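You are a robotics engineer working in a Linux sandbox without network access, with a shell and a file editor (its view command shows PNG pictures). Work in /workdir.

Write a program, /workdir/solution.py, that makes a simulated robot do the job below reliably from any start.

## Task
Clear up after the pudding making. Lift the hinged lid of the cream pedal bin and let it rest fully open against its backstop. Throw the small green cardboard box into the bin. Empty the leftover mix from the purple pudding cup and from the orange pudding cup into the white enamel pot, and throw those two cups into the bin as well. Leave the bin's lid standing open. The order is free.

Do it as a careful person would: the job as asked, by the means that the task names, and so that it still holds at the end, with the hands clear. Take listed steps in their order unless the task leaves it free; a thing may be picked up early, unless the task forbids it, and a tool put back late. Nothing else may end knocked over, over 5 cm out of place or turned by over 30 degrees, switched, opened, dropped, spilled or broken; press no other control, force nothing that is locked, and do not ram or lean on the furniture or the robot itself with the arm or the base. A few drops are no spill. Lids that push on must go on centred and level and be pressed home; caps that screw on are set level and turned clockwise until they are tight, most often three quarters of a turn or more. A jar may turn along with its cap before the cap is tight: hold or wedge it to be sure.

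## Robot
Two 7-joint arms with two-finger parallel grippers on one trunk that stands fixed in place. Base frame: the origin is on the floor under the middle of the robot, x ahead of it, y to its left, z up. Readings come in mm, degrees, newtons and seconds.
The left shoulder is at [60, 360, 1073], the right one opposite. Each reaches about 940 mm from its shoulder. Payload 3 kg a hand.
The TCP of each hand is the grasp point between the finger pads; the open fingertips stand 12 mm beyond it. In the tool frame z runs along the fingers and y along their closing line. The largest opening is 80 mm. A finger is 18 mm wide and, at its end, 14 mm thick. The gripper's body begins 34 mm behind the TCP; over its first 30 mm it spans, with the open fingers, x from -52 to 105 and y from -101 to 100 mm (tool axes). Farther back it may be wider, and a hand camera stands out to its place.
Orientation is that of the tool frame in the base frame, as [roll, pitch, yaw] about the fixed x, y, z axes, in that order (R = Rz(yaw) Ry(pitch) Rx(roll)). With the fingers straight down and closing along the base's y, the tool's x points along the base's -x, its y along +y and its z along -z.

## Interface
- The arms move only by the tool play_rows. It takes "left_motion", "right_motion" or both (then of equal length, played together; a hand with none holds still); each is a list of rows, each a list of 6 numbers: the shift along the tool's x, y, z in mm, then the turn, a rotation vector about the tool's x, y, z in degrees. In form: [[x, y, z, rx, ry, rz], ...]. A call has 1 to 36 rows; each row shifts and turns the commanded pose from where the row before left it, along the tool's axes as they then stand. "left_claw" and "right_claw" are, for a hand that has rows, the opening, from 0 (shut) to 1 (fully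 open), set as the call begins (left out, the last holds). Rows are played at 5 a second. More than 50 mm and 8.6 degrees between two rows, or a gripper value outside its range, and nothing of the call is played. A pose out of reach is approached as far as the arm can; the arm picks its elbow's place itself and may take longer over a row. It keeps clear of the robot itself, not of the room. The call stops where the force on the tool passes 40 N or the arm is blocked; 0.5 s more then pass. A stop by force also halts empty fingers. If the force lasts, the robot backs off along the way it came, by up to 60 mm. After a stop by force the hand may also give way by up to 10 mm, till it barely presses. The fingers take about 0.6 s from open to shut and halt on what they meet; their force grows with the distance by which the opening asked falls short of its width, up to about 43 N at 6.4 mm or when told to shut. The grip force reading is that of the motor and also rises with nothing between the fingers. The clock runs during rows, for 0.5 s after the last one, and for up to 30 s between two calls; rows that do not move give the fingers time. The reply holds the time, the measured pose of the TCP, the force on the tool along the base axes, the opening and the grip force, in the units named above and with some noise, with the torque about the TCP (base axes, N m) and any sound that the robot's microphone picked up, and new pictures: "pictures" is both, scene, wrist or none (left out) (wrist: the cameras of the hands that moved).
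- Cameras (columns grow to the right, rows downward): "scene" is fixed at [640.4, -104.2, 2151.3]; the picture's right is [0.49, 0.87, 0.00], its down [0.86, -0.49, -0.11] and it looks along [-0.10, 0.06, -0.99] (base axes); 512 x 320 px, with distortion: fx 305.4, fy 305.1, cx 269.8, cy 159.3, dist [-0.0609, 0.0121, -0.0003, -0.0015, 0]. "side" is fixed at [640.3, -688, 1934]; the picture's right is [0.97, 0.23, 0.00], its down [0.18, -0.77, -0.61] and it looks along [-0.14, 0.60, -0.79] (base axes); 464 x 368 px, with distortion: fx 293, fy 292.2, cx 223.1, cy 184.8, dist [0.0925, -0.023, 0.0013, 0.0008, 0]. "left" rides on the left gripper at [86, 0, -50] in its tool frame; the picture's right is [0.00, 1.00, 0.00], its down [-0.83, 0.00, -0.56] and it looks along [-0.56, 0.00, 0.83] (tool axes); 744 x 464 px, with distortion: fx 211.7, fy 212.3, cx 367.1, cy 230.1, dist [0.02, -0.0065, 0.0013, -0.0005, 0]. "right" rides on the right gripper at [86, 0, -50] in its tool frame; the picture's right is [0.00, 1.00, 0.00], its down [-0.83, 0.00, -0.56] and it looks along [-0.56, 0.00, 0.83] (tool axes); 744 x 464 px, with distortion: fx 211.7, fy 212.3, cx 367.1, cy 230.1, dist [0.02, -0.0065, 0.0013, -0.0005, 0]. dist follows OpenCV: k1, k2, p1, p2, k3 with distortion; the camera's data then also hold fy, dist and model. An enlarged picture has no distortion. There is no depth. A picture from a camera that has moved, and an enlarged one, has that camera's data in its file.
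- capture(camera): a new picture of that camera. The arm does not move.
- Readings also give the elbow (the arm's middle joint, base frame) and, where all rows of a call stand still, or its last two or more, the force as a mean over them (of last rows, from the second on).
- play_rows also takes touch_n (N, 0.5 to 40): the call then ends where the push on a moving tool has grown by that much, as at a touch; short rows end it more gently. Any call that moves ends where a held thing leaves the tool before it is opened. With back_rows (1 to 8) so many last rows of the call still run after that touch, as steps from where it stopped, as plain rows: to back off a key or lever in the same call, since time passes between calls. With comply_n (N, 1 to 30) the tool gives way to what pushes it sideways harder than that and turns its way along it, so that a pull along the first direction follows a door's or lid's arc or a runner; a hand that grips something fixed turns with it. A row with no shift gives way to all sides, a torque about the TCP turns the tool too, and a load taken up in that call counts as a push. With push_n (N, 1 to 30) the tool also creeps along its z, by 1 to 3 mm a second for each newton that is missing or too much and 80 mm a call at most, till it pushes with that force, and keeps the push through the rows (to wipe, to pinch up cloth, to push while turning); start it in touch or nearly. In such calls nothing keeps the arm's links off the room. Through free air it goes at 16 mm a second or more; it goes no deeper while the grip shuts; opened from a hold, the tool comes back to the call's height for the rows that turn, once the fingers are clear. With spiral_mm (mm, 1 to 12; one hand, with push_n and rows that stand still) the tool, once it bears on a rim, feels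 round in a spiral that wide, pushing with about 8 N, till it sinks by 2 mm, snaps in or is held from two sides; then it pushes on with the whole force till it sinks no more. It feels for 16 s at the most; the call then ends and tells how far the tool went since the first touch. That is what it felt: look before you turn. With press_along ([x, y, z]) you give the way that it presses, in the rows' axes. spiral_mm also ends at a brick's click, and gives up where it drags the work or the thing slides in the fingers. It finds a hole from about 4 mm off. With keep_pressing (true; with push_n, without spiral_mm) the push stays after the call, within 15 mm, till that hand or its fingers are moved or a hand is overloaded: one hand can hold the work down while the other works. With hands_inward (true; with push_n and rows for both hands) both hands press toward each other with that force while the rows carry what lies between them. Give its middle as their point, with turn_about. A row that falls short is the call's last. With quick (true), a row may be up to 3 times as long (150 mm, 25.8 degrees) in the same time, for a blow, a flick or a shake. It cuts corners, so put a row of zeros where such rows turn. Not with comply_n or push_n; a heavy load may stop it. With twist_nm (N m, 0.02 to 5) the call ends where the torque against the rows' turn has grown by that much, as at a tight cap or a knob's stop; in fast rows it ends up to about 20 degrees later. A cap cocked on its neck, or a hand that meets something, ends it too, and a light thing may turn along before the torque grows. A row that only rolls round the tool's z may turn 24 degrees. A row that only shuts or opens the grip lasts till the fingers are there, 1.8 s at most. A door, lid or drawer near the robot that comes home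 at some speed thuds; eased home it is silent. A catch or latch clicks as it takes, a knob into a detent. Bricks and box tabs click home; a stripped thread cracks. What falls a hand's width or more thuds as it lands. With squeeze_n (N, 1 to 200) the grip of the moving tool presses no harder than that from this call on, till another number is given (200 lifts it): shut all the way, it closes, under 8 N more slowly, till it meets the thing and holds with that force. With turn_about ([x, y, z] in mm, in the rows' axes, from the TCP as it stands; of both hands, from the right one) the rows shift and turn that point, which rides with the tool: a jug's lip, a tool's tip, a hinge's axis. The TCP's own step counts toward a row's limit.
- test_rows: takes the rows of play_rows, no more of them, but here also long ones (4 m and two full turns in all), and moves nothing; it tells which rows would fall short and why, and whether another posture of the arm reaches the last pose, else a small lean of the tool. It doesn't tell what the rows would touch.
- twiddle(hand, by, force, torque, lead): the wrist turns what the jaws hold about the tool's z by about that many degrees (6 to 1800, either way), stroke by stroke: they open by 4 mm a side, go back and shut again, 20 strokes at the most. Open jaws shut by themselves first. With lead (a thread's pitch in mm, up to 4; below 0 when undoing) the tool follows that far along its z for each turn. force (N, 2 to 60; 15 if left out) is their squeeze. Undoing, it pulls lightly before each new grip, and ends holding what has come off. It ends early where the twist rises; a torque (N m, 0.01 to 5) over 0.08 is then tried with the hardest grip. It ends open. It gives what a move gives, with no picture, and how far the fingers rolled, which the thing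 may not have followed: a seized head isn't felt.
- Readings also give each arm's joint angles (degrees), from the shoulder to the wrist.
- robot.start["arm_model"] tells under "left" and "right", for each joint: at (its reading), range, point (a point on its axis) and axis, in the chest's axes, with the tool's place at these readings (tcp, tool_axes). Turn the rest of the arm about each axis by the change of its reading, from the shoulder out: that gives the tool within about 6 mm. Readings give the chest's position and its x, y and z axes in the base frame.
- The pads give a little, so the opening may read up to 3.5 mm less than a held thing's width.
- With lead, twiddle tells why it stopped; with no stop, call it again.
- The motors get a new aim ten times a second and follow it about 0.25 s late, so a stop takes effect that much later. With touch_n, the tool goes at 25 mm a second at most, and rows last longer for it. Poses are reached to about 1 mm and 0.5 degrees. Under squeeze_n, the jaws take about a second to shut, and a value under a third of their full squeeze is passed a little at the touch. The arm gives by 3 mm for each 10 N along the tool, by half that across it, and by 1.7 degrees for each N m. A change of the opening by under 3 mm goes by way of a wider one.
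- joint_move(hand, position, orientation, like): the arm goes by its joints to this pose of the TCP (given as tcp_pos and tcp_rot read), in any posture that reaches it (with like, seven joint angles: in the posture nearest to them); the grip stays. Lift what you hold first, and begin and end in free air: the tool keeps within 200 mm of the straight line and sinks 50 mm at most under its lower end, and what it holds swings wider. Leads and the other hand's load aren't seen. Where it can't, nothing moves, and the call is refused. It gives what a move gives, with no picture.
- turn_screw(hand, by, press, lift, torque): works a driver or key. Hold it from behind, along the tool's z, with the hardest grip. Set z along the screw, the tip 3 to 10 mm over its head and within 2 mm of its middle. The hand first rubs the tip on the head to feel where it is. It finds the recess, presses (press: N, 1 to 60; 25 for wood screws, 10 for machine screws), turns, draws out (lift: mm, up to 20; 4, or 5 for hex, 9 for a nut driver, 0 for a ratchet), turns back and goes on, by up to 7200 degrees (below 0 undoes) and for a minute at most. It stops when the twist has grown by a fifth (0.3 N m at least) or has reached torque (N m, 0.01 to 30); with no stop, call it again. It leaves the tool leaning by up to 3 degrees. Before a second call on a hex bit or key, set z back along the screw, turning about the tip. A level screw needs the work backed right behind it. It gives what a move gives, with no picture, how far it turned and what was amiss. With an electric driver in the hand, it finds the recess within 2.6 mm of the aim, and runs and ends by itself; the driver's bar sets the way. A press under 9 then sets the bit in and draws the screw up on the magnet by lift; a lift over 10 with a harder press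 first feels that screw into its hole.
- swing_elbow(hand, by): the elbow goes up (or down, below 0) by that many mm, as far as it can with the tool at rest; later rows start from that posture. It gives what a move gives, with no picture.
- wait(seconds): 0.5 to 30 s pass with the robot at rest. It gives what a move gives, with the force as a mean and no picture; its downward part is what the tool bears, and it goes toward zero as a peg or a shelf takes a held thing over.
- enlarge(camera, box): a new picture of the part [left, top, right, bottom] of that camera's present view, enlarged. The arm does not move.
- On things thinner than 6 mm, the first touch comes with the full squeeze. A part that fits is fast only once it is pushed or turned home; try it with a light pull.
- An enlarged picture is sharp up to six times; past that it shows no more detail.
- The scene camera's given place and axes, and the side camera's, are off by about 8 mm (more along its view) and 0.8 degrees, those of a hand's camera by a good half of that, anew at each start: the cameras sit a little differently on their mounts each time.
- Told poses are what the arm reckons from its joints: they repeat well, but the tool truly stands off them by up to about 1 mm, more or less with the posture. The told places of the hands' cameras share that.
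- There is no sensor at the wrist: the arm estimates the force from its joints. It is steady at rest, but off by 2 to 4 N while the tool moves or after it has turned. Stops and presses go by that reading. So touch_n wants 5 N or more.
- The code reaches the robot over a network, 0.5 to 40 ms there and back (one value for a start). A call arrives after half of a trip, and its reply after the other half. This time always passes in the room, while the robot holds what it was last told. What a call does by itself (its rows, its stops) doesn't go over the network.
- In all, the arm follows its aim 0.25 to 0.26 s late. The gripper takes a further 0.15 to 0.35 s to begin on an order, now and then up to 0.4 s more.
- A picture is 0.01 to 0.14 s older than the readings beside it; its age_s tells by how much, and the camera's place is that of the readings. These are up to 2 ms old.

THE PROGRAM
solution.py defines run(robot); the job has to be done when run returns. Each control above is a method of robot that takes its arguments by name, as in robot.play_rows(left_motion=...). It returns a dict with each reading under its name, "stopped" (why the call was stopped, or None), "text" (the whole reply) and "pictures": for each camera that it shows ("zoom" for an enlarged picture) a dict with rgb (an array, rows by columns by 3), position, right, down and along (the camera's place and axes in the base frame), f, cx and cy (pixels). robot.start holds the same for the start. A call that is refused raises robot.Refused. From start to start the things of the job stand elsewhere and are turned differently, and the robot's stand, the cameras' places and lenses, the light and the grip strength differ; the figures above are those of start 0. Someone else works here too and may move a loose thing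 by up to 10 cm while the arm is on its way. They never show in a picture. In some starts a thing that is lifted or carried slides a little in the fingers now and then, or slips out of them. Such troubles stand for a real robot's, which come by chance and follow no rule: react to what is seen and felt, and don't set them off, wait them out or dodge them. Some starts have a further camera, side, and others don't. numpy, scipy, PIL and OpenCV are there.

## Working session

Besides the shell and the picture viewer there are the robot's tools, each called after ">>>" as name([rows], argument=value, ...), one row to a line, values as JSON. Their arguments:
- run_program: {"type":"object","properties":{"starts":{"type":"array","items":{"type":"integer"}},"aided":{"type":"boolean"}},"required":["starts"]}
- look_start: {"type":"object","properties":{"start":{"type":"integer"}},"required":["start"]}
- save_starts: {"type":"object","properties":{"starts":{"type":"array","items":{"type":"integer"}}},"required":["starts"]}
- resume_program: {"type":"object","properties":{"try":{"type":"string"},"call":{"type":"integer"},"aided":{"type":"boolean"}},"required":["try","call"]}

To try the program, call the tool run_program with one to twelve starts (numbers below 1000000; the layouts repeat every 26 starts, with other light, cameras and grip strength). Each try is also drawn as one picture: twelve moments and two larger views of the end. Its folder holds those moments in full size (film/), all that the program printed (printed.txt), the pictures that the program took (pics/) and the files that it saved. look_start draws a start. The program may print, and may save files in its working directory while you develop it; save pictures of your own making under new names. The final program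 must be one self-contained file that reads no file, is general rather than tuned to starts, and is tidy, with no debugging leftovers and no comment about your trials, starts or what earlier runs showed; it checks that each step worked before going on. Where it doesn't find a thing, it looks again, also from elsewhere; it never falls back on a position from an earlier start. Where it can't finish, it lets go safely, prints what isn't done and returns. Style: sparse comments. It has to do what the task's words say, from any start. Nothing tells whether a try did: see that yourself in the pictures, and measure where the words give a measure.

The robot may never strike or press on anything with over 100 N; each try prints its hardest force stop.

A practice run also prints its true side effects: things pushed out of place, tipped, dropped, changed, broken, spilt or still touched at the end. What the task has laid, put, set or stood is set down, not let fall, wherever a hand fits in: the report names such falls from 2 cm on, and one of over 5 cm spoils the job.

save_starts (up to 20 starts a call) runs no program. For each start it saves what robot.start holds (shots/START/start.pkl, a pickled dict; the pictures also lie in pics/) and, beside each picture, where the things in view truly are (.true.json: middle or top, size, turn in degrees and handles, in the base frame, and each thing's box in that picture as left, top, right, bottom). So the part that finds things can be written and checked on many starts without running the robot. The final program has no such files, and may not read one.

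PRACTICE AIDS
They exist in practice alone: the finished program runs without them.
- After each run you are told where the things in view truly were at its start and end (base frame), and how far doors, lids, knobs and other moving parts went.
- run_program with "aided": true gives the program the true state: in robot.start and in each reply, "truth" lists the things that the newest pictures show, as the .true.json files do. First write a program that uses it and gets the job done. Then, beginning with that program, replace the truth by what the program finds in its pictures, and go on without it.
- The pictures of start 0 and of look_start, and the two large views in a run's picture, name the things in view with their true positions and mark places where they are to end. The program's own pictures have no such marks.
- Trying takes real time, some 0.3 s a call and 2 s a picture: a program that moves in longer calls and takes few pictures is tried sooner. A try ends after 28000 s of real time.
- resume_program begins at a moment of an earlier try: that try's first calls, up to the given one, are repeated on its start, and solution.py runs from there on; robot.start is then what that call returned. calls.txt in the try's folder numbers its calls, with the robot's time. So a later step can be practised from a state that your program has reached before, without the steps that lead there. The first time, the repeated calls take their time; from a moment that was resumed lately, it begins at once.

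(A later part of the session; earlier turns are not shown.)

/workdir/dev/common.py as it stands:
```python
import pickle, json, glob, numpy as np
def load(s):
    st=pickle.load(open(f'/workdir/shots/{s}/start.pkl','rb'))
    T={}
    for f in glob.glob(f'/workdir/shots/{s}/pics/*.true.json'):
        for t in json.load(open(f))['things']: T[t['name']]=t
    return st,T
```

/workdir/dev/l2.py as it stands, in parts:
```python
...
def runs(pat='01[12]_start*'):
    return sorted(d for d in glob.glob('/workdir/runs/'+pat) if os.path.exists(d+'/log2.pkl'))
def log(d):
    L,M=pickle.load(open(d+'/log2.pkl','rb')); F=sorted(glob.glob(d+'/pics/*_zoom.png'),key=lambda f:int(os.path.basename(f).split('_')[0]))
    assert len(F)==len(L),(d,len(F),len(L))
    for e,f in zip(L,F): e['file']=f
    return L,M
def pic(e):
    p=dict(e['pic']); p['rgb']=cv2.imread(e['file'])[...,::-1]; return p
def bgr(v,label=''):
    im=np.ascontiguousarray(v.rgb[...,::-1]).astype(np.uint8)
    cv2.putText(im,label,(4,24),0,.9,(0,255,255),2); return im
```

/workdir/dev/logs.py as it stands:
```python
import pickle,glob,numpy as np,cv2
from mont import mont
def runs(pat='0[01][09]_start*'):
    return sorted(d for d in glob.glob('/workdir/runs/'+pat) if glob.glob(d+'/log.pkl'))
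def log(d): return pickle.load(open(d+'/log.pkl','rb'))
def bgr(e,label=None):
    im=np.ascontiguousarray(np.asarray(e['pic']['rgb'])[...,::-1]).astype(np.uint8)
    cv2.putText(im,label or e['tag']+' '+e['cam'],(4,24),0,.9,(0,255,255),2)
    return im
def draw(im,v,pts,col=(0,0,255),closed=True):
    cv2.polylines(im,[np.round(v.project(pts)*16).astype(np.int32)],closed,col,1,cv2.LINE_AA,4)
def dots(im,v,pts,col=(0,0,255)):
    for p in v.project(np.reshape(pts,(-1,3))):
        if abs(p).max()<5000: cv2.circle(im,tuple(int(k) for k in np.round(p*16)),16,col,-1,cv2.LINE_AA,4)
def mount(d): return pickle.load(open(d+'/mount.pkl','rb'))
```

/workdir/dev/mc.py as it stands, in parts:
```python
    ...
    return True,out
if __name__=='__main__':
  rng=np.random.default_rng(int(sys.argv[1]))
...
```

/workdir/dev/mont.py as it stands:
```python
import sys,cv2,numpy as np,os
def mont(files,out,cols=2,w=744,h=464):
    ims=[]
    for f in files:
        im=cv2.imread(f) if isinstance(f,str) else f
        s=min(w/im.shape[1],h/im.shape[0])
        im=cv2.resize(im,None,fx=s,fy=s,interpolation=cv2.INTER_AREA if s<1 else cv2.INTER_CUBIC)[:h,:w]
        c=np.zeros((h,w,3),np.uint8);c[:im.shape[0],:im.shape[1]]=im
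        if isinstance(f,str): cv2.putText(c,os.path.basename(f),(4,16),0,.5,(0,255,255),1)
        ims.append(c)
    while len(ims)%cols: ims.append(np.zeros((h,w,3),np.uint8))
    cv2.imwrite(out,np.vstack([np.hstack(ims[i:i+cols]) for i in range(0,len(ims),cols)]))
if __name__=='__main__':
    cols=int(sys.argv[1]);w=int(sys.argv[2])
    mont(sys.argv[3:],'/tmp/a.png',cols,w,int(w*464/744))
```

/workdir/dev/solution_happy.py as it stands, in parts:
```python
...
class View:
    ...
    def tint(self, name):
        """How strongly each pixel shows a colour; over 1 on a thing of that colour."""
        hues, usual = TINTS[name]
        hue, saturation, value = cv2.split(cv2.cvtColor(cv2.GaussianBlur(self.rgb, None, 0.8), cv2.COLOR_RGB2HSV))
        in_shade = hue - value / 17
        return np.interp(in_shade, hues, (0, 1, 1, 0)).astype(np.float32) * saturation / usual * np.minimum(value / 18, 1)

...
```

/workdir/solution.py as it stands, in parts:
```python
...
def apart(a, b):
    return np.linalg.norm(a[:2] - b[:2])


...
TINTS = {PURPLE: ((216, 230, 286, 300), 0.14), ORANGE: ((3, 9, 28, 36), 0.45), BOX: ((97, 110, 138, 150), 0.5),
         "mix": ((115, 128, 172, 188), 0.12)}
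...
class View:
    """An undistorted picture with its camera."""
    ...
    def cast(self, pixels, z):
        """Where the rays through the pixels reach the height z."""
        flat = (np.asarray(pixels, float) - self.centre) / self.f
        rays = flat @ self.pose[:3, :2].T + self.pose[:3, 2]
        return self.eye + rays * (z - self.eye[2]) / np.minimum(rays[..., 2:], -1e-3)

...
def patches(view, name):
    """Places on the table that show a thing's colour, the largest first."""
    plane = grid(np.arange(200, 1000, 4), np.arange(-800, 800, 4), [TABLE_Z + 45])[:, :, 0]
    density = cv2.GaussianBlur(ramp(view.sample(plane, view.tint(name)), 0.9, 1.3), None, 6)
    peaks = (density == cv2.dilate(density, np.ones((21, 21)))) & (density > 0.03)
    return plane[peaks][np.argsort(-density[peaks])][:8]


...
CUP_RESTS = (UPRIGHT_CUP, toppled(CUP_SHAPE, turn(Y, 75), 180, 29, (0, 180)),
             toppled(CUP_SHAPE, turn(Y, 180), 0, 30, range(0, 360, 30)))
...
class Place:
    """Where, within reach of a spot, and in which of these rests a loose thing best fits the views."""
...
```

```bash
cd /workdir && cat src/b_plan.py src/c_paths.py; cat dev/spy.py dev/l2.py dev/sh.sh; ls runs | tail -30
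```

```text
# Planning

# Spheres (x, y, z, radius in the tool frame) that cover the hand behind the fingers.
HAND_SPHERES = np.array(
    [(0, y, z, r) for y in (-82, -41, 0, 41, 82) for z, r in ((-55, 23), (-82, 28))]
    + [(-36, 0, -57, 21), (95, 0, -60, 18), (60, 0, -75, 14), (0, 62, -122, 36), (0, -62, -122, 36),
       (0, 0, -130, 47), (0, 0, -190, 47), (0, 0, -245, 47)], float)


class Cylinder:
    """An obstacle round the z axis of a pose; with a bore, a tube."""

    def __init__(self, pose, radius, low, high, bore=-np.inf):
        self.inverse, self.radius, self.bore = np.linalg.inv(pose), radius, bore
        self.middle, self.half = (low + high) / 2, (high - low) / 2

    def distance(self, points):
        p = apply(self.inverse, points)
        radius = np.hypot(p[..., 0], p[..., 1])
        out = np.maximum(radius - self.radius, self.bore - radius)
        over = np.abs(p[..., 2] - self.middle) - self.half
        return np.hypot(np.maximum(out, 0), np.maximum(over, 0)) + np.minimum(np.maximum(out, over), 0)


def post(xy, radius, height, bore=-np.inf):
    return Cylinder(shift(xy[0], xy[1], TABLE_Z), radius, -100, height, bore)


class Clutter:
    """The crowded back of the table, beside and behind the pot."""

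    def __init__(self, pot):
        self.pot = pot

    def distance(self, points):
        x, y, z = np.moveaxis(points - (*self.pot, TABLE_Z), -1, 0)
        beside = np.max([z - 140, -45 - x, 180 - np.hypot(x, y)], 0)
        return np.minimum(beside, np.maximum(z - 260, 180 - x))


class Kinematics:
    """One arm's model. Joint angles are in radians, a posture to a row."""

    def __init__(self, start, side):
        model = start["arm_model"][side]
        chest, axes = np.array(start["chest position"]), np.array(start["chest axes"])
        self.at = np.radians(model["at"])
        self.low, self.high = np.radians(model["range"]).T
        self.points = np.array(model["point"]) @ axes + chest
        self.axes = unit(np.array(model["axis"]) @ axes)
        self.tcp = np.array(model["tcp"]) @ axes + chest
        self.tool = (np.array(model["tool_axes"]) @ axes).T
        self.cross = np.array([np.cross(np.eye(3), a) for a in self.axes])
        self.shoulder = self.points[0]
        self.seeds = np.radians([(swing, 15, -swing, 110, twist, 70, roll - twist / 2)
                                 for swing in (-50, 0, 50) for twist in (-90, 0, 90) for roll in (-110, 30)])

    def forward(self, q):
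        rotation, offset = np.tile(np.eye(3), (len(q), 1, 1)), np.zeros((len(q), 3))
        points, axes = [], []
        for j, k in enumerate(self.cross):
            points.append(rotation @ self.points[j] + offset)
            axes.append(rotation @ self.axes[j])
            a = (q[:, j] - self.at[j])[:, None, None]
            rotation = rotation @ (np.eye(3) + np.sin(a) * k + (1 - np.cos(a)) * (k @ k))
            offset = points[j] - rotation @ self.points[j]
        return rotation @ self.tcp + offset, rotation @ self.tool, np.stack(points, 1), np.stack(axes, 1)

    def approach(self, q, poses, rounds, stride=0.15, centring=0.0):
        """Least-motion steps toward the poses, as the arm makes them. Also gives the error left."""
        q, misses, busy = q.copy(), np.zeros(len(q)), np.arange(len(q))
        for _ in range(rounds):
            now = q[busy]
            tcp, tool, points, axes = self.forward(now)
            rotation = Rotation.from_matrix(poses[busy, :3, :3] @ tool.transpose(0, 2, 1)).as_rotvec()
            error = np.hstack([(poses[busy, :3, 3] - tcp) / 1000, 0.3 * rotation])
            columns = np.concatenate([np.cross(axes, tcp[:, None] - points) / 1000, 0.3 * axes], 2)
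            jacobian = columns.transpose(0, 2, 1)
            drift = centring * (np.clip(now, self.low + 0.7, self.high - 0.7) - now)[..., None]
            step = (drift + columns @ np.linalg.solve(jacobian @ columns + 2e-5 * np.eye(6),
                                                      error[..., None] - jacobian @ drift))[..., 0]
            step *= np.minimum(1, stride / (np.abs(step).max(1, keepdims=True) + 1e-9))
            q[busy] = np.clip(now + step, self.low, self.high)
            misses[busy] = 1000 * np.linalg.norm(error, axis=1)
            busy = busy[misses[busy] > 2]
            if not len(busy):
                break
        return q, misses

    def clearance(self, q, obstacles, extra=()):
        """The least distance of the arm from the table and the obstacles; extra spheres ride on the tool."""
        tcp, tool, points, axes = self.forward(q)
        spheres = np.vstack([*extra, HAND_SPHERES])
        hand = tcp[:, None] + spheres[:, :3] @ tool.transpose(0, 2, 1)
        elbow, wrist, bulge = points[:, 3], points[:, 4], 72 * axes[:, 5]
        back = axes[:, 4] * np.sign(np.sum(axes[:, 4] * (elbow - wrist), 1, keepdims=True))
        links = [(wrist, 56), (wrist + bulge, 56), (wrist + bulge + 90 * back, 48),
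                 (wrist + bulge / 2 + 180 * back, 62), (wrist + 270 * back, 62), (elbow, 90), (points[:, 2], 70)]
        centres = np.concatenate([hand, np.stack([c for c, _ in links], 1)], 1)
        radii = np.concatenate([spheres[:, 3], [r for _, r in links]])
        gaps = centres[..., 2] - TABLE_Z
        gaps[:, :len(extra)] = np.inf
        gaps[:, len(spheres) - 2:] -= 60
        for obstacle in obstacles:
            gaps = np.minimum(gaps, obstacle.distance(centres))
        return (gaps - radii).min(1)

    def rate(self, paths, obstacles, extra=(), start=None):
        """Follow each path from several postures, or from the given one.

        Gives the path number, the cost and the first posture of each try that gets through.
        """
        paths = np.asarray(paths)
        seeds = self.seeds if start is None else start[None]
        index = np.repeat(np.arange(len(paths)), len(seeds))
        q = np.tile(seeds, (len(paths), 1))
        if start is None:
            firsts, which = np.unique(paths[:, 0].round(3), axis=0, return_inverse=True)
            targets = np.repeat(firsts, len(seeds), 0)
            found, _ = self.approach(np.tile(seeds, (len(firsts), 1)), targets, 18, 0.6, 0.3)
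            q = found.reshape(len(firsts), len(seeds), 7)[which.ravel()].reshape(-1, 7)
        first, risk, travel = None, np.zeros((len(q), 5)), np.zeros(len(q))
        for k in range(paths.shape[1]):
            before = q
            q, error = self.approach(q, paths[index, k], 9)
            first = q if first is None else first
            stride = np.degrees(np.abs(q - before).max(1))
            margin = np.degrees(np.minimum(q - self.low, self.high - q).min(1))
            bend = np.degrees(q[:, 3]) - 27
            gap = self.clearance(q, obstacles, extra)
            travel += stride
            risk = np.maximum(risk, np.column_stack([
                30 / np.maximum(gap, 1), 8 / np.maximum(margin, 1), 10 / np.maximum(bend, 1),
                (stride / 35) ** 2, np.abs(q[:, 1]) - 1.1]))
            keep = (error <= 2) & (margin > 3) & (bend > 5) & (gap > 4) & (stride < 50)
            index, q, first, risk, travel = (a[keep] for a in (index, q, first, risk, travel))
            if not len(q):
                break
        return index, risk.sum(1) + travel / 600, first


# Paths

TAB_OPENING = 32.0
BIN_BERTH = 300.0
# The tool's pose in the frame of a cup's rim: the pads hold the wall under the flange, and the
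# hand leans away from the pouring lip, which lies on x.
CUP_GRIP = shift(-4, 0, -18) @ turn(Y, -28) @ FINGERS_DOWN
OPEN_FINGERS = np.array([(0, y, z, 11) for y in (-48, 48) for z in (1, -22)], float)
HELD_CUP = np.array([(*apply(np.linalg.inv(CUP_GRIP), (0, 0, -20)), 42)])
POUR_TILTS = (0, 9, 18, 27, 36, 48, 60, 72, 84, 96, 106)


def lid_frame(bin_pose, angle):
    """Origin on the hinge, x toward the tab, z out of the lid's top."""
    return bin_pose @ shift(-BIN_RADIUS, 0, HINGE_Z - TABLE_Z) @ turn(Y, -angle)


def lid_path(bin_pose, start, end, first_slant, last_slant, skew, flip):
    """Slide one fingertip under the tab, swing the lid up on it, and draw the hand back."""
    def hold(angle, back=0.0, under=0.0):
        slant = np.interp(angle, [0, first_slant - last_slant + 10], [first_slant, last_slant])
        tip = shift(TAB_REACH - 12 + 0.12 * abs(skew), 0, -under) @ turn(Z, skew) @ turn(Y, -slant)
        return lid_frame(bin_pose, angle) @ tip @ shift(12 + back, 0, TAB_OPENING / 2) @ turn(Y, -90) @ turn(Z, flip)

    swing = [hold(angle) for angle in np.linspace(start, end, 13)]
    return [hold(start, 70, 10), hold(start, 0, 10), *swing, hold(end, 45), shift(z=35) @ hold(end, 70)]


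def cup_pick_path(xy, heading):
    """Come down beside the cup's middle and slide the pads in under its flange, then lift."""
    rim = shift(*xy, TABLE_Z + CUP_HEIGHT) @ turn(Z, heading)
    return [rim @ shift(x, 0, z) @ CUP_GRIP for x, z in ((-26, 190), (-26, 70), (-26, 0), (0, 0), (0, 125))]


def pour_path(grip, spot, lip, first_bearing, last_bearing):
    """Tip the cup about a point of its lip, held over the spot, with the fingers along these bearings."""
    path = []
    for tilt in POUR_TILTS:
        height = np.interp(tilt, [0, 36, 60, 85, 110], [85, 42, 36, 48, 66])
        tool = turn(Y, tilt) @ shift(-CUP_RADIUS) @ turn(Z, lip) @ grip
        heading = np.interp(tilt, [0, 80], [first_bearing, last_bearing]) - bearing(tool[:, 2])
        path.append(shift(*spot, POT_RIM_Z + height) @ turn(Z, heading) @ shift(-12) @ tool)
    return path


def top_pick_path(point, heading, lean):
    """Grip at a point from above, closing across heading, then lift."""
    grip = shift(*point) @ turn(Z, heading) @ turn(Y, -lean) @ FINGERS_DOWN
    ready = shift(z=45) @ grip @ shift(z=-30)
    return [shift(z=110) @ ready, ready, grip @ shift(z=-30), grip, shift(z=125) @ grip]


def skirt(start, path, bin_xy):
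    """The path bent outward, by degrees, where it passes close to the bin."""
    bent, berth = [], np.linalg.norm(start[:2, 3] - bin_xy)
    for pose in path:
        away, berth = pose[:2, 3] - bin_xy, min(berth + 30, BIN_BERTH)
        bent.append(shift(*unit(away) * max(berth - np.linalg.norm(away), 0)) @ pose)
    return bent


def carry_path(start, end, bin_xy):
    return [*skirt(start, between(start, end, 8)[:-1], bin_xy), end]


def throw_path(start, beside, drop, bin_xy):
    """Rise to a place beside the bin, move over it and lower the hand to its mouth."""
    over = shift(z=65) @ drop
    path = between(start, over, 12)
    stations = np.array([start[:3, 3], (*beside, over[2, 3]), over[:3, 3]])
    for k, pose in enumerate(path, 1):
        pose[:3, 3] = [np.interp(k, [0, 8, 12], column) for column in stations.T]
    return [start, *skirt(start, path[:8], bin_xy), *path[8:], drop]


def camera_poses(camera, target, offset, pitches=(12, 30)):
    """Tool poses that put the hand's camera at target + offset, with the target clear of the fingers."""
    slope = np.degrees(np.arccos(unit(offset)[2]))
    sight = shift(*(target + offset)) @ turn(Z, bearing(offset)) @ turn(Y, slope) @ FINGERS_DOWN
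    return [sight @ turn(Z, roll) @ turn(Y, pitch) @ shift(*-camera[:3, 3])
            for roll in range(0, 360, 45) for pitch in pitches]


import pickle, sys, traceback, resource
np.set_printoptions(precision=1, suppress=True, linewidth=200)
CLOCK = [0]
def LOG(*a): print(f'{CLOCK[0]:.0f}', *[f'{x:.2f}' if isinstance(x, (float, np.floating)) else x for x in a])
def caller(k=2):
    fr = sys._getframe(k); tags = []; thing = ''
    while fr and fr.f_code.co_name not in ('do', 'run'):
        tags.append(fr.f_code.co_name); n = fr.f_locals.get('name'); thing = thing or (n if isinstance(n, str) and n in RESTS else ''); fr = fr.f_back
    return '/'.join(t for t in tags[::-1] if t not in ('enlarge', '<genexpr>', 'persist', '<lambda>', 'order', 'play', 'clear_one', 'spied', 'seek')), thing
def spy_on(owner, name, show):
    old = owner[name] if isinstance(owner, dict) else getattr(owner, name)
    def spied(*a, **k):
        r = old(*a, **k); show(r, *a); return r
    owner.__setitem__(name, spied) if isinstance(owner, dict) else setattr(owner, name, spied)
def _search(r, score, views, middle, reach, step):
    if not isinstance(score, partial): LOG(' ', caller(3)[0].split('/', 1)[-1], score.__name__, reach[0], *r)
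spy_on(globals(), 'search', _search)
spy_on(globals(), 'find_lid_angle', lambda r, *a: LOG('lid', *r))
spy_on(globals(), 'bare_share', lambda r, *a: LOG('bare', r))
spy_on(globals(), 'lies_in_bin', lambda r, *a: LOG('inbin', r))
spy_on(Hand, 'holds', lambda r, h: LOG('gap', h.gap))
spy_on(Job, 'check_hold', lambda r, j, n: LOG('hold', j.hand.gap))
spy_on(Job, 'choose', lambda r, j: LOG('choose', j.hand.side, r[0], r[1].cost))
spy_on(Place, '__init__', lambda r, p, name, rests, views, near, reach: p.score > 0.25 and LOG(' place', name, caller(3)[0].split('/')[-1], reach, len(views), 'rest', [p.rest is k for k in RESTS[name]].index(True), p.spot, p.score))
class Spy:
    def __init__(s, robot):
        s._r = robot; s.start = robot.start; s.Refused = robot.Refused; s.T = {t['name']: t for t in robot.start.get('truth', [])}; s.log = []; s.n = 0
    def __getattr__(s, name):
        def call(**k):
            s.n += 1
            r = getattr(s._r, name)(**k)
            tag, thing = caller()
            if r.get('pictures'):
                s.T.update({t['name']: t for t in r.get('truth', [])})
                for c, p in r['pictures'].items():
                    s.log.append(dict(tag=tag, thing=thing, n=s.n, cam=k.get('camera', c), pic={**p, 'rgb': None}, truth=dict(s.T)))
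            CLOCK[0] = r.get('clock', CLOCK[0])
            ex = [l for l in r['text'].split('\n') if not l.startswith(('left_', 'right_', 'chest', 'clock', 'every row')) and 'joints allow' not in l and 'times; it' not in l and 'mean' not in l]
            if ex or r['stopped']: print('  !', CLOCK[0], s.n, tag, name, r['stopped'], ex)
            return r
        return call
_run, JOBS = run, []
spy_on(Job, '__init__', lambda r, j, robot: JOBS.append(j))
def run(robot):
    R = Spy(robot)
    try: _run(R)
    except Exception: print(traceback.format_exc())
    finally: pickle.dump((R.log, {'left': JOBS[0].left.mount_error, 'right': JOBS[0].right.mount_error}), open('log2.pkl', 'wb'))
    print('MB', resource.getrusage(0).ru_maxrss // 1000, '\n' * 3000)
import pickle,glob,numpy as np,cv2,os
from mont import mont
from logs import draw,dots
def runs(pat='01[12]_start*'):
    return sorted(d for d in glob.glob('/workdir/runs/'+pat) if os.path.exists(d+'/log2.pkl'))
def log(d):
    L,M=pickle.load(open(d+'/log2.pkl','rb')); F=sorted(glob.glob(d+'/pics/*_zoom.png'),key=lambda f:int(os.path.basename(f).split('_')[0]))
    assert len(F)==len(L),(d,len(F),len(L))
    for e,f in zip(L,F): e['file']=f
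    return L,M
def pic(e):
    p=dict(e['pic']); p['rgb']=cv2.imread(e['file'])[...,::-1]; return p
def bgr(v,label=''):
    im=np.ascontiguousarray(v.rgb[...,::-1]).astype(np.uint8)
    cv2.putText(im,label,(4,24),0,.9,(0,255,255),2); return im
#!/bin/bash
cd /workdir; for d in runs/$1_*; do echo == $d; grep . $d/printed.txt | grep -E "Trouble|Trace|Error|done|lid [0-9]|FAULT|$2" | sed 's/ place//; s/find_thing 24 2//; s/what is left is out of sight or out of reach/NONE/; s/has slipped out of the fingers/slip/; s/is not where it was/NOTHERE/; s/Trouble: the/T:/; s/ cup//; s/green //' | tr -s ' '| head -${3:-40} | tr '\n' ';' | cut -c1-1500; echo; done
012_start52
012_start777777
012_start91234
013_start1003
014_start43
014_start48
014_start50
014_start777777
015_start0
015_start1
015_start2
015_start3
015_start4
015_start5
016_start6
016_start7
016_start8
016_start9
017_start10
017_start11
017_start12
017_start13
017_start14
017_start22
018_start10
018_start11
018_start12
019_start12
019_start2
019_start5
```

```bash
cd /workdir && grep . runs/019_start5/printed.txt | cut -c1-220 | grep -nE "orange|FAULT|Trouble|!" | head -70; cat dev/f4.py; cat dev/faults.py | head -60
```

```text
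17:60  place orange cup find_thing 32 1 rest 0 [699. 459.   0.] 0.30
18:60  place orange cup find_thing 32 1 rest 0 [ 447. -245.    0.] 0.90
19:60  place orange cup find_thing 24 1 rest 0 [ 449.5 -246.     0. ] 0.94
29:  ! 87.3 60 throw/open/grip play_rows None ['heard: thud']
35:96  place orange cup find_thing 32 1 rest 0 [699.  460.5   0. ] 0.29
36:96  place orange cup find_thing 32 1 rest 0 [ 446.5 -245.5    0. ] 0.90
37:96  place orange cup find_thing 24 1 rest 0 [ 449. -246.    0.] 0.94
56:160 FAULT lay purple cup [ 657.1 -270.9  803.7]
57:Trouble: laid down
64:187  place orange cup find_thing 32 1 rest 0 [700.  416.5   0. ] 0.25
65:187  place orange cup find_thing 32 1 rest 0 [699.5 365.5   0. ] 0.26
66:187  place orange cup find_thing 32 1 rest 0 [ 447.  -245.5    0. ] 0.88
67:187  place orange cup find_thing 24 1 rest 0 [ 449.5 -246.     0. ] 0.94
79:  ! 219.5 131 throw/open/grip play_rows None ['heard: thud']
84:226  place orange cup find_thing 32 1 rest 0 [ 446.5 -245.5    0. ] 0.89
85:226  place orange cup find_thing 24 1 rest 0 [ 450. -246.    0.] 0.94
86:226 choose right orange cup 5.20
87:231  place orange cup confirm_place 32 1 rest 0 [ 449. -247.    0.] 0.94
88:232  place orange cup confirm_place 32 1 rest 0 [ 448.5 -246.5    0. ] 0.94
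89:236  place orange cup confirm_place 32 1 rest 0 [ 448.  -247.5    0. ] 0.93
101:282 FAULT lay orange cup [ 656.6 -272.2  803.7]
102:Trouble: laid down
109:311  place orange cup find_thing 32 1 rest 1 [ 687.  -246.5 -130.5] 0.77
110:311  place orange cup find_thing 32 1 rest 1 [659.  472.5  28.5] 0.28
111:311  place orange cup find_thing 32 1 rest 1 [709.5 391.5 151.5] 0.32
112:319  place orange cup find_thing 24 2 rest 0 [ 682.5 -252.5 -130.5] 0.73
113:319 choose right orange cup 1.63
114:325  place orange cup confirm_place 32 1 rest 0 [ 680.5 -251.5 -130.5] 0.50
115:Trouble: the orange cup is not where it was
120:329  place orange cup find_thing 32 1 rest 1 [ 687. -255.  129.] 0.71
121:329  place orange cup find_thing 32 1 rest 0 [698.5 461.    0. ] 0.29
122:329  place orange cup find_thing 32 1 rest 1 [694.  361.5 -30. ] 0.34
123:338  place orange cup find_thing 24 2 rest 0 [ 681.5 -252.   129. ] 0.63
124:338 choose right orange cup 1.63
125:343  place orange cup confirm_place 32 1 rest 0 [ 680.5 -251.5  129. ] 0.78
126:345  place orange cup confirm_place 32 1 rest 0 [ 680. -251.  129.] 0.53
127:  ! 348.5 199 grasp/follow play_rows stopped in row 7 (right hand): the force on the tool changed by as much as was asked; the commanded pose now lies on the row's line, as far along as the tool got ["stopped in row 7 (r
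128:Trouble: the right hand stopped short: stopped in row 7 (right hand): the force on the tool changed by as much as was asked; the commanded pose now lies on the row's line, as far along as the tool got
133:355  place orange cup find_thing 32 1 rest 0 [ 699.5 -151.5    0. ] 0.77
134:355  place orange cup find_thing 32 1 rest 1 [662.  428.   13.5] 0.28
135:355  place orange cup find_thing 32 1 rest 1 [ 708.5  390.  -205.5] 0.37
136:362  place orange cup find_thing 24 2 rest 0 [ 698.  -151.5    0. ] 0.80
137:362 choose right orange cup 4.25
138:370  place orange cup confirm_place 32 1 rest 0 [ 696.5 -151.5    0. ] 0.88
139:372  place orange cup confirm_place 32 1 rest 0 [ 696.5 -152.5    0. ] 0.87
140:375  place orange cup confirm_place 32 1 rest 0 [ 696.  -153.5    0. ] 0.83
146:  ! 391.6 224 throw/open/grip play_rows None ['heard: thud']
def f_lay(n, j, name):
    if n > 1 or name == BOX: return
    h = j.hand; xy = np.array([j.pot[0] - 240, j.pot[1] - 30]); out = bearing(xy - h.model.shoulder[:2])
    paths = []
    for lip, first, last, dz in product((-42, -20, 0, 25, 42), (-40, 0, 30), (-70, -45, -20, 20, 45, 70), (-125, -112, -100, -85)):
        p = [shift(z=dz * k / 6) @ q for k, q in enumerate(pour_path(CUP_GRIP, xy, lip, out + first, out + last)[:8])]
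        paths.append([*carry_path(h.aim, p[0], j.bin[:2]), *p[1:6], *[shift(z=-dz * (k - 6) / 6) @ p[k] for k in (6, 7)]])
    plans = j.rank(paths, [p[-1][2, 3] / 3 for p in paths], from_here=True)
    if plans:
        h.follow(plans[0].path); LOG('FAULT lay', name, h.aim[:3, 3]); h.grip(80); h.follow([shift(z=15) @ h.aim @ shift(z=-50), plans[0].path[7]], mm=10); h.grip(0, 20)
        raise Trouble('laid down')
inject(Job, 'throw', f_lay)


# dev only: injected faults, chosen by the layout
def inject(owner, name, hook):
    old = getattr(owner, name); count = Counter()
    def spied(*a, **k):
        key = next((x for x in a if isinstance(x, str)), ''); count[key] += 1
        hook(count[key], *a)
        return old(*a, **k)
    setattr(owner, name, spied)
RNG = np.random.default_rng()
def nudge(lo=50, hi=100):
    a = RNG.uniform(0, 6.28); return RNG.uniform(lo, hi) * np.array([np.cos(a), np.sin(a), 0])
def drop(j, why):
    LOG('FAULT drop', why, j.hand.aim[:3, 3]); j.hand.grip(80); j.hand.follow([shift(z=40) @ j.hand.aim]); j.hand.grip(0, 20)
def f_drop_carry(n, j, name):
    if n == 1:
        path = j.throws()[0].path; k = RNG.integers(0, 4) if name == BOX else 0
        if name != BOX:
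            xy = np.array(j.grips_tried[name][0][:2, 3]) * 0.5 + (250, -120)
            j.hand.follow([shift(*xy - j.hand.aim[:2, 3], RNG.uniform(0, 60)) @ j.hand.aim])
            with suppress(Trouble): j.hand.follow([j.hand.aim @ turn(Y, -RNG.uniform(40, 95))])
        elif k: j.hand.follow(path[1:k + 1])
        drop(j, name)
```

```bash
cd /workdir/dev && cat lib.py | head -20; cat > t40.py <<'E'
import sys; sys.path[:0]=['/workdir','/workdir/dev']
from l2 import *
import solution as S
from functools import partial
L,M=log('/workdir/runs/019_start5')
ims=[]
for e in L:
    if e['n']>170 and e['thing']=='orange cup' and ('confirm_place' in e['tag'] or 'views_round' in e['tag']):
        t=[t for k,t in e['truth'].items() if 'orange' in k and 'cup' in k]
        print(e['n'],e['tag'],t)
        v=S.View(pic(e),M[e['cam']]); ims.append(bgr(v,str(e['n'])))
        tm=v.tint(S.ORANGE); ims.append(cv2.cvtColor(np.clip(tm*128,0,255).astype(np.uint8),cv2.COLOR_GRAY2BGR))
rows=[np.hstack([cv2.resize(i,(400,250)) for i in ims[k:k+4]]) for k in range(0,len(ims)-3,4)]
cv2.imwrite('/tmp/a.png',np.vstack(rows))
E
python t40.py | cut -c1-330
```

```text
import glob
for _f in sorted(glob.glob('/workdir/src/[a-y]_*.py')): exec(compile(open(_f).read(),_f,'exec'))
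from common import load
def truth_scene(T):
    B=shift(*T['pedal bin']['centre'][:2],TABLE_Z)@turn(Z,bearing(np.array(T['pedal bin lid']['handles'][0])-T['pedal bin lid']['pivot']))
    return B,np.array(T['enamel pot']['centre'][:2]),{k:np.array(T[k+' pudding cup']['centre'][:2]) for k in('purple','orange')}
def tbin(T): 
    l=T['pedal bin lid'];d=np.array(l['handles'][0])-l['pivot']
    return shift(*T['pedal bin']['centre'][:2],760)@turn(Z,bearing(d))
def tpot(T): return shift(*T['enamel pot']['centre'][:2],760)@turn(Z,T['enamel pot']['yaw']+180)@shift(-24)
175 survey/find_thing/views_round/look [{'name': 'orange pudding cup', 'centre': [680.0, -250.0, 783.0], 'size': [78.0, 78.0, 47.0], 'yaw': 109.0, 'tilt': 0, 'foot_top_z': [760.0, 807.0]}]
179 survey/find_thing/views_round/look [{'name': 'orange pudding cup', 'centre': [680.0, -250.0, 783.0], 'size': [78.0, 78.0, 47.0], 'yaw': 109.0, 'tilt': 0, 'foot_top_z': [760.0, 807.0]}]
182 grasp/confirm_place/look [{'name': 'orange pudding cup', 'centre': [680.0, -250.0, 783.0], 'size': [78.0, 78.0, 47.0], 'yaw': 109.0, 'tilt': 0, 'foot_top_z': [760.0, 807.0]}]
189 survey/find_thing/views_round/look [{'name': 'orange pudding cup', 'centre': [680.0, -250.0, 783.0], 'size': [78.0, 78.0, 47.0], 'yaw': 109.0, 'tilt': 0, 'foot_top_z': [760.0, 807.0]}]
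193 survey/find_thing/views_round/look [{'name': 'orange pudding cup', 'centre': [680.0, -250.0, 783.0], 'size': [78.0, 78.0, 47.0], 'yaw': 109.0, 'tilt': 0, 'foot_top_z': [760.0, 807.0]}]
196 grasp/confirm_place/look [{'name': 'orange pudding cup', 'centre': [680.0, -250.0, 783.0], 'size': [78.0, 78.0, 47.0], 'yaw': 109.0, 'tilt': 0, 'foot_top_z': [760.0, 807.0]}]
198 grasp/confirm_place/look [{'name': 'orange pudding cup', 'centre': [682.0, -240.0, 783.0], 'size': [78.0, 78.0, 47.0], 'yaw': 109.0, 'tilt': 0, 'foot_top_z': [760.0, 807.0]}]
206 survey/find_thing/views_round/look [{'name': 'orange pudding cup', 'centre': [695.0, -150.0, 783.0], 'size': [78.0, 78.0, 47.0], 'yaw': 111.0, 'tilt': 0, 'foot_top_z': [760.0, 807.0]}]
209 survey/find_thing/views_round/look [{'name': 'orange pudding cup', 'centre': [695.0, -150.0, 783.0], 'size': [78.0, 78.0, 47.0], 'yaw': 111.0, 'tilt': 0, 'foot_top_z': [760.0, 807.0]}]
212 grasp/confirm_place/look [{'name': 'orange pudding cup', 'centre': [695.0, -150.0, 783.0], 'size': [78.0, 78.0, 47.0], 'yaw': 111.0, 'tilt': 0, 'foot_top_z': [760.0, 807.0]}]
214 grasp/confirm_place/look [{'name': 'orange pudding cup', 'centre': [695.0, -150.0, 783.0], 'size': [78.0, 78.0, 47.0], 'yaw': 111.0, 'tilt': 0, 'foot_top_z': [760.0, 807.0]}]
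216 grasp/confirm_place/look [{'name': 'orange pudding cup', 'centre': [695.0, -150.0, 783.0], 'size': [78.0, 78.0, 47.0], 'yaw': 111.0, 'tilt': 0, 'foot_top_z': [760.0, 807.0]}]
```

View /tmp/a.png

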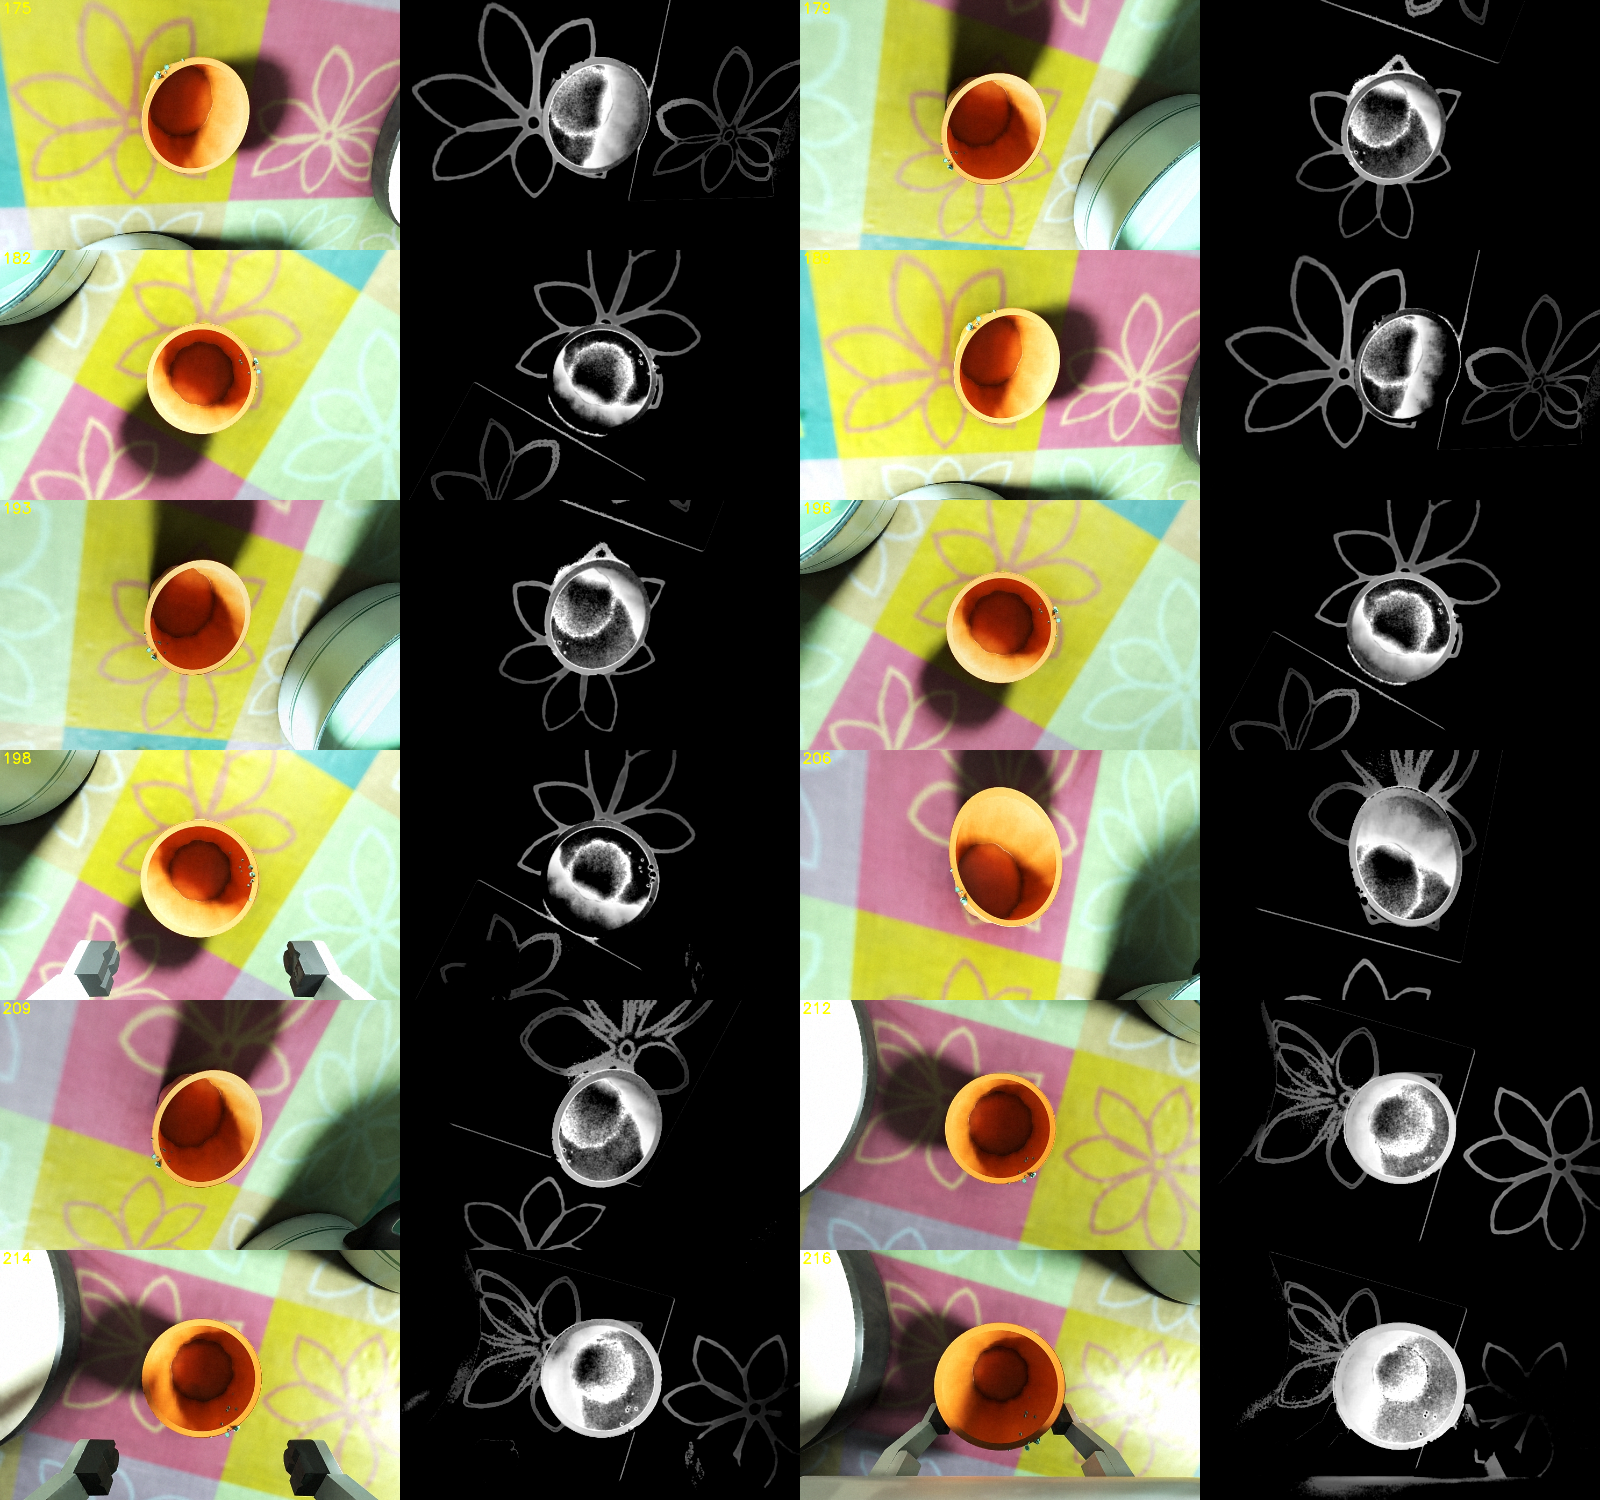

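```bash
cd /workdir/dev && nproc && cat > t41.py <<'E'
import sys; sys.path[:0]=['/workdir','/workdir/dev']
import os; os.environ['OMP_NUM_THREADS']='1'; os.environ['OPENBLAS_NUM_THREADS']='1'
from l2 import *
import solution as S
from multiprocessing import Pool
cv2.setNumThreads(1)
OPT=[((3, 9, 28, 36), 0.45),((-3, 3, 28, 36), 0.45),((-3, 3, 32, 39), 0.45),((-3,3,34,41),0.45),((0,5,32,39),0.45)]
def job(d):
    try: L,M=log(d)
    except AssertionError: return []
    out=[]
    for e in L:
        if e['thing']=='orange cup' and 'confirm_place' in e['tag']:
            r=[]
            for o in OPT:
                S.TINTS[S.ORANGE]=o
                v=S.View(pic(e),M[e['cam']]); h,w=v.rgb.shape[:2]
                near=v.cast([w/2,h/2],784); near[2]=0
                p=S.Place(S.ORANGE,S.CUP_RESTS[:1],[v],near,32); r.append(p.score)
            t=e['truth'].get('orange pudding cup')
            if not t or t['tilt']<5: out.append(('c',os.path.basename(d),e['n'],r))
        if e['tag'].startswith('survey/look_from') and e['n']<60:
            r=[];r2=[]
            for o in OPT:
                S.TINTS[S.ORANGE]=o
                v=S.View(pic(e),M[e['cam']])
                g=sorted([S.Place(S.ORANGE,S.CUP_RESTS[:1],[v],(x,y,0),32) for x,y,_ in S.patches(v,S.ORANGE)],key=lambda p:-p.score)
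                r.append(g[0].score if g else 0); r2.append(max([p.score for p in g if S.apart(p.spot,g[0].spot)>70]+[0]))
            out.append(('w',os.path.basename(d),e['n'],r)); out.append(('d',os.path.basename(d),e['n'],r2))
    return out
if __name__=='__main__':
    R=sum(Pool(os.cpu_count()).map(job,runs('01[1-9]_start*'),1),[])
    np.set_printoptions(precision=2,suppress=True)
    for k in 'cwd':
        A=np.array([r[3] for r in R if r[0]==k]); N=[r for r in R if r[0]==k]
        print(k,len(A)); print(np.percentile(A,[0,2,10,50,90,100],axis=0))
        for i in np.argsort(A.min(1) if k!='d' else -A.max(1))[:6]: print(N[i][1:3],A[i])
E
time timeout 560 python t41.py
```

```text
2
c 103
[[0.04 0.04 0.04 0.04 0.04]
 [0.5  0.52 0.59 0.63 0.59]
 [0.88 0.87 0.87 0.87 0.88]
 [0.93 0.93 0.93 0.93 0.93]
 [0.94 0.94 0.94 0.94 0.94]
 [0.95 0.95 0.95 0.95 0.95]]
('016_start8', 154) [0.04 0.04 0.04 0.04 0.04]
('016_start9', 166) [0.06 0.06 0.06 0.06 0.06]
('019_start5', 198) [0.5  0.57 0.65 0.63 0.65]
('019_start5', 182) [0.51 0.51 0.59 0.63 0.59]
('019_start5', 196) [0.77 0.77 0.77 0.76 0.77]
('019_start5', 216) [0.83 0.83 0.87 0.87 0.88]
w 23
[[0.79 0.79 0.78 0.78 0.78]
 [0.8  0.8  0.79 0.78 0.79]
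 [0.82 0.81 0.8  0.8  0.8 ]
 [0.9  0.9  0.89 0.89 0.89]
 [0.94 0.94 0.94 0.93 0.94]
 [0.94 0.94 0.94 0.94 0.94]]
('014_start48', 46) [0.84 0.84 0.78 0.78 0.78]
('014_start777777', 45) [0.79 0.79 0.79 0.79 0.79]
('018_start10', 43) [0.8 0.8 0.8 0.8 0.8]
('017_start10', 43) [0.81 0.81 0.81 0.81 0.81]
('015_start4', 43) [0.88 0.88 0.84 0.81 0.84]
('016_start8', 52) [0.84 0.83 0.83 0.82 0.83]
d 23
[[0.   0.   0.   0.   0.  ]
 [0.   0.   0.   0.   0.  ]
 [0.   0.03 0.03 0.05 0.01]
 [0.09 0.33 0.33 0.36 0.3 ]
 [0.28 0.47 0.49 0.49 0.37]
 [0.41 0.54 0.54 0.54 0.43]]
('014_start48', 46) [0.28 0.54 0.54 0.54 0.41]
('017_start10', 43) [0.18 0.48 0.51 0.51 0.35]
('018_start10', 43) [0.24 0.5  0.5  0.5  0.38]
('015_start1', 44) [0.41 0.44 0.44 0.44 0.43]
('017_start22', 46) [0.   0.43 0.43 0.42 0.33]
('014_start43', 44) [0.27 0.43 0.43 0.43 0.3 ]
real	1m20.131s
user	2m7.422s
sys	0m23.359s
```

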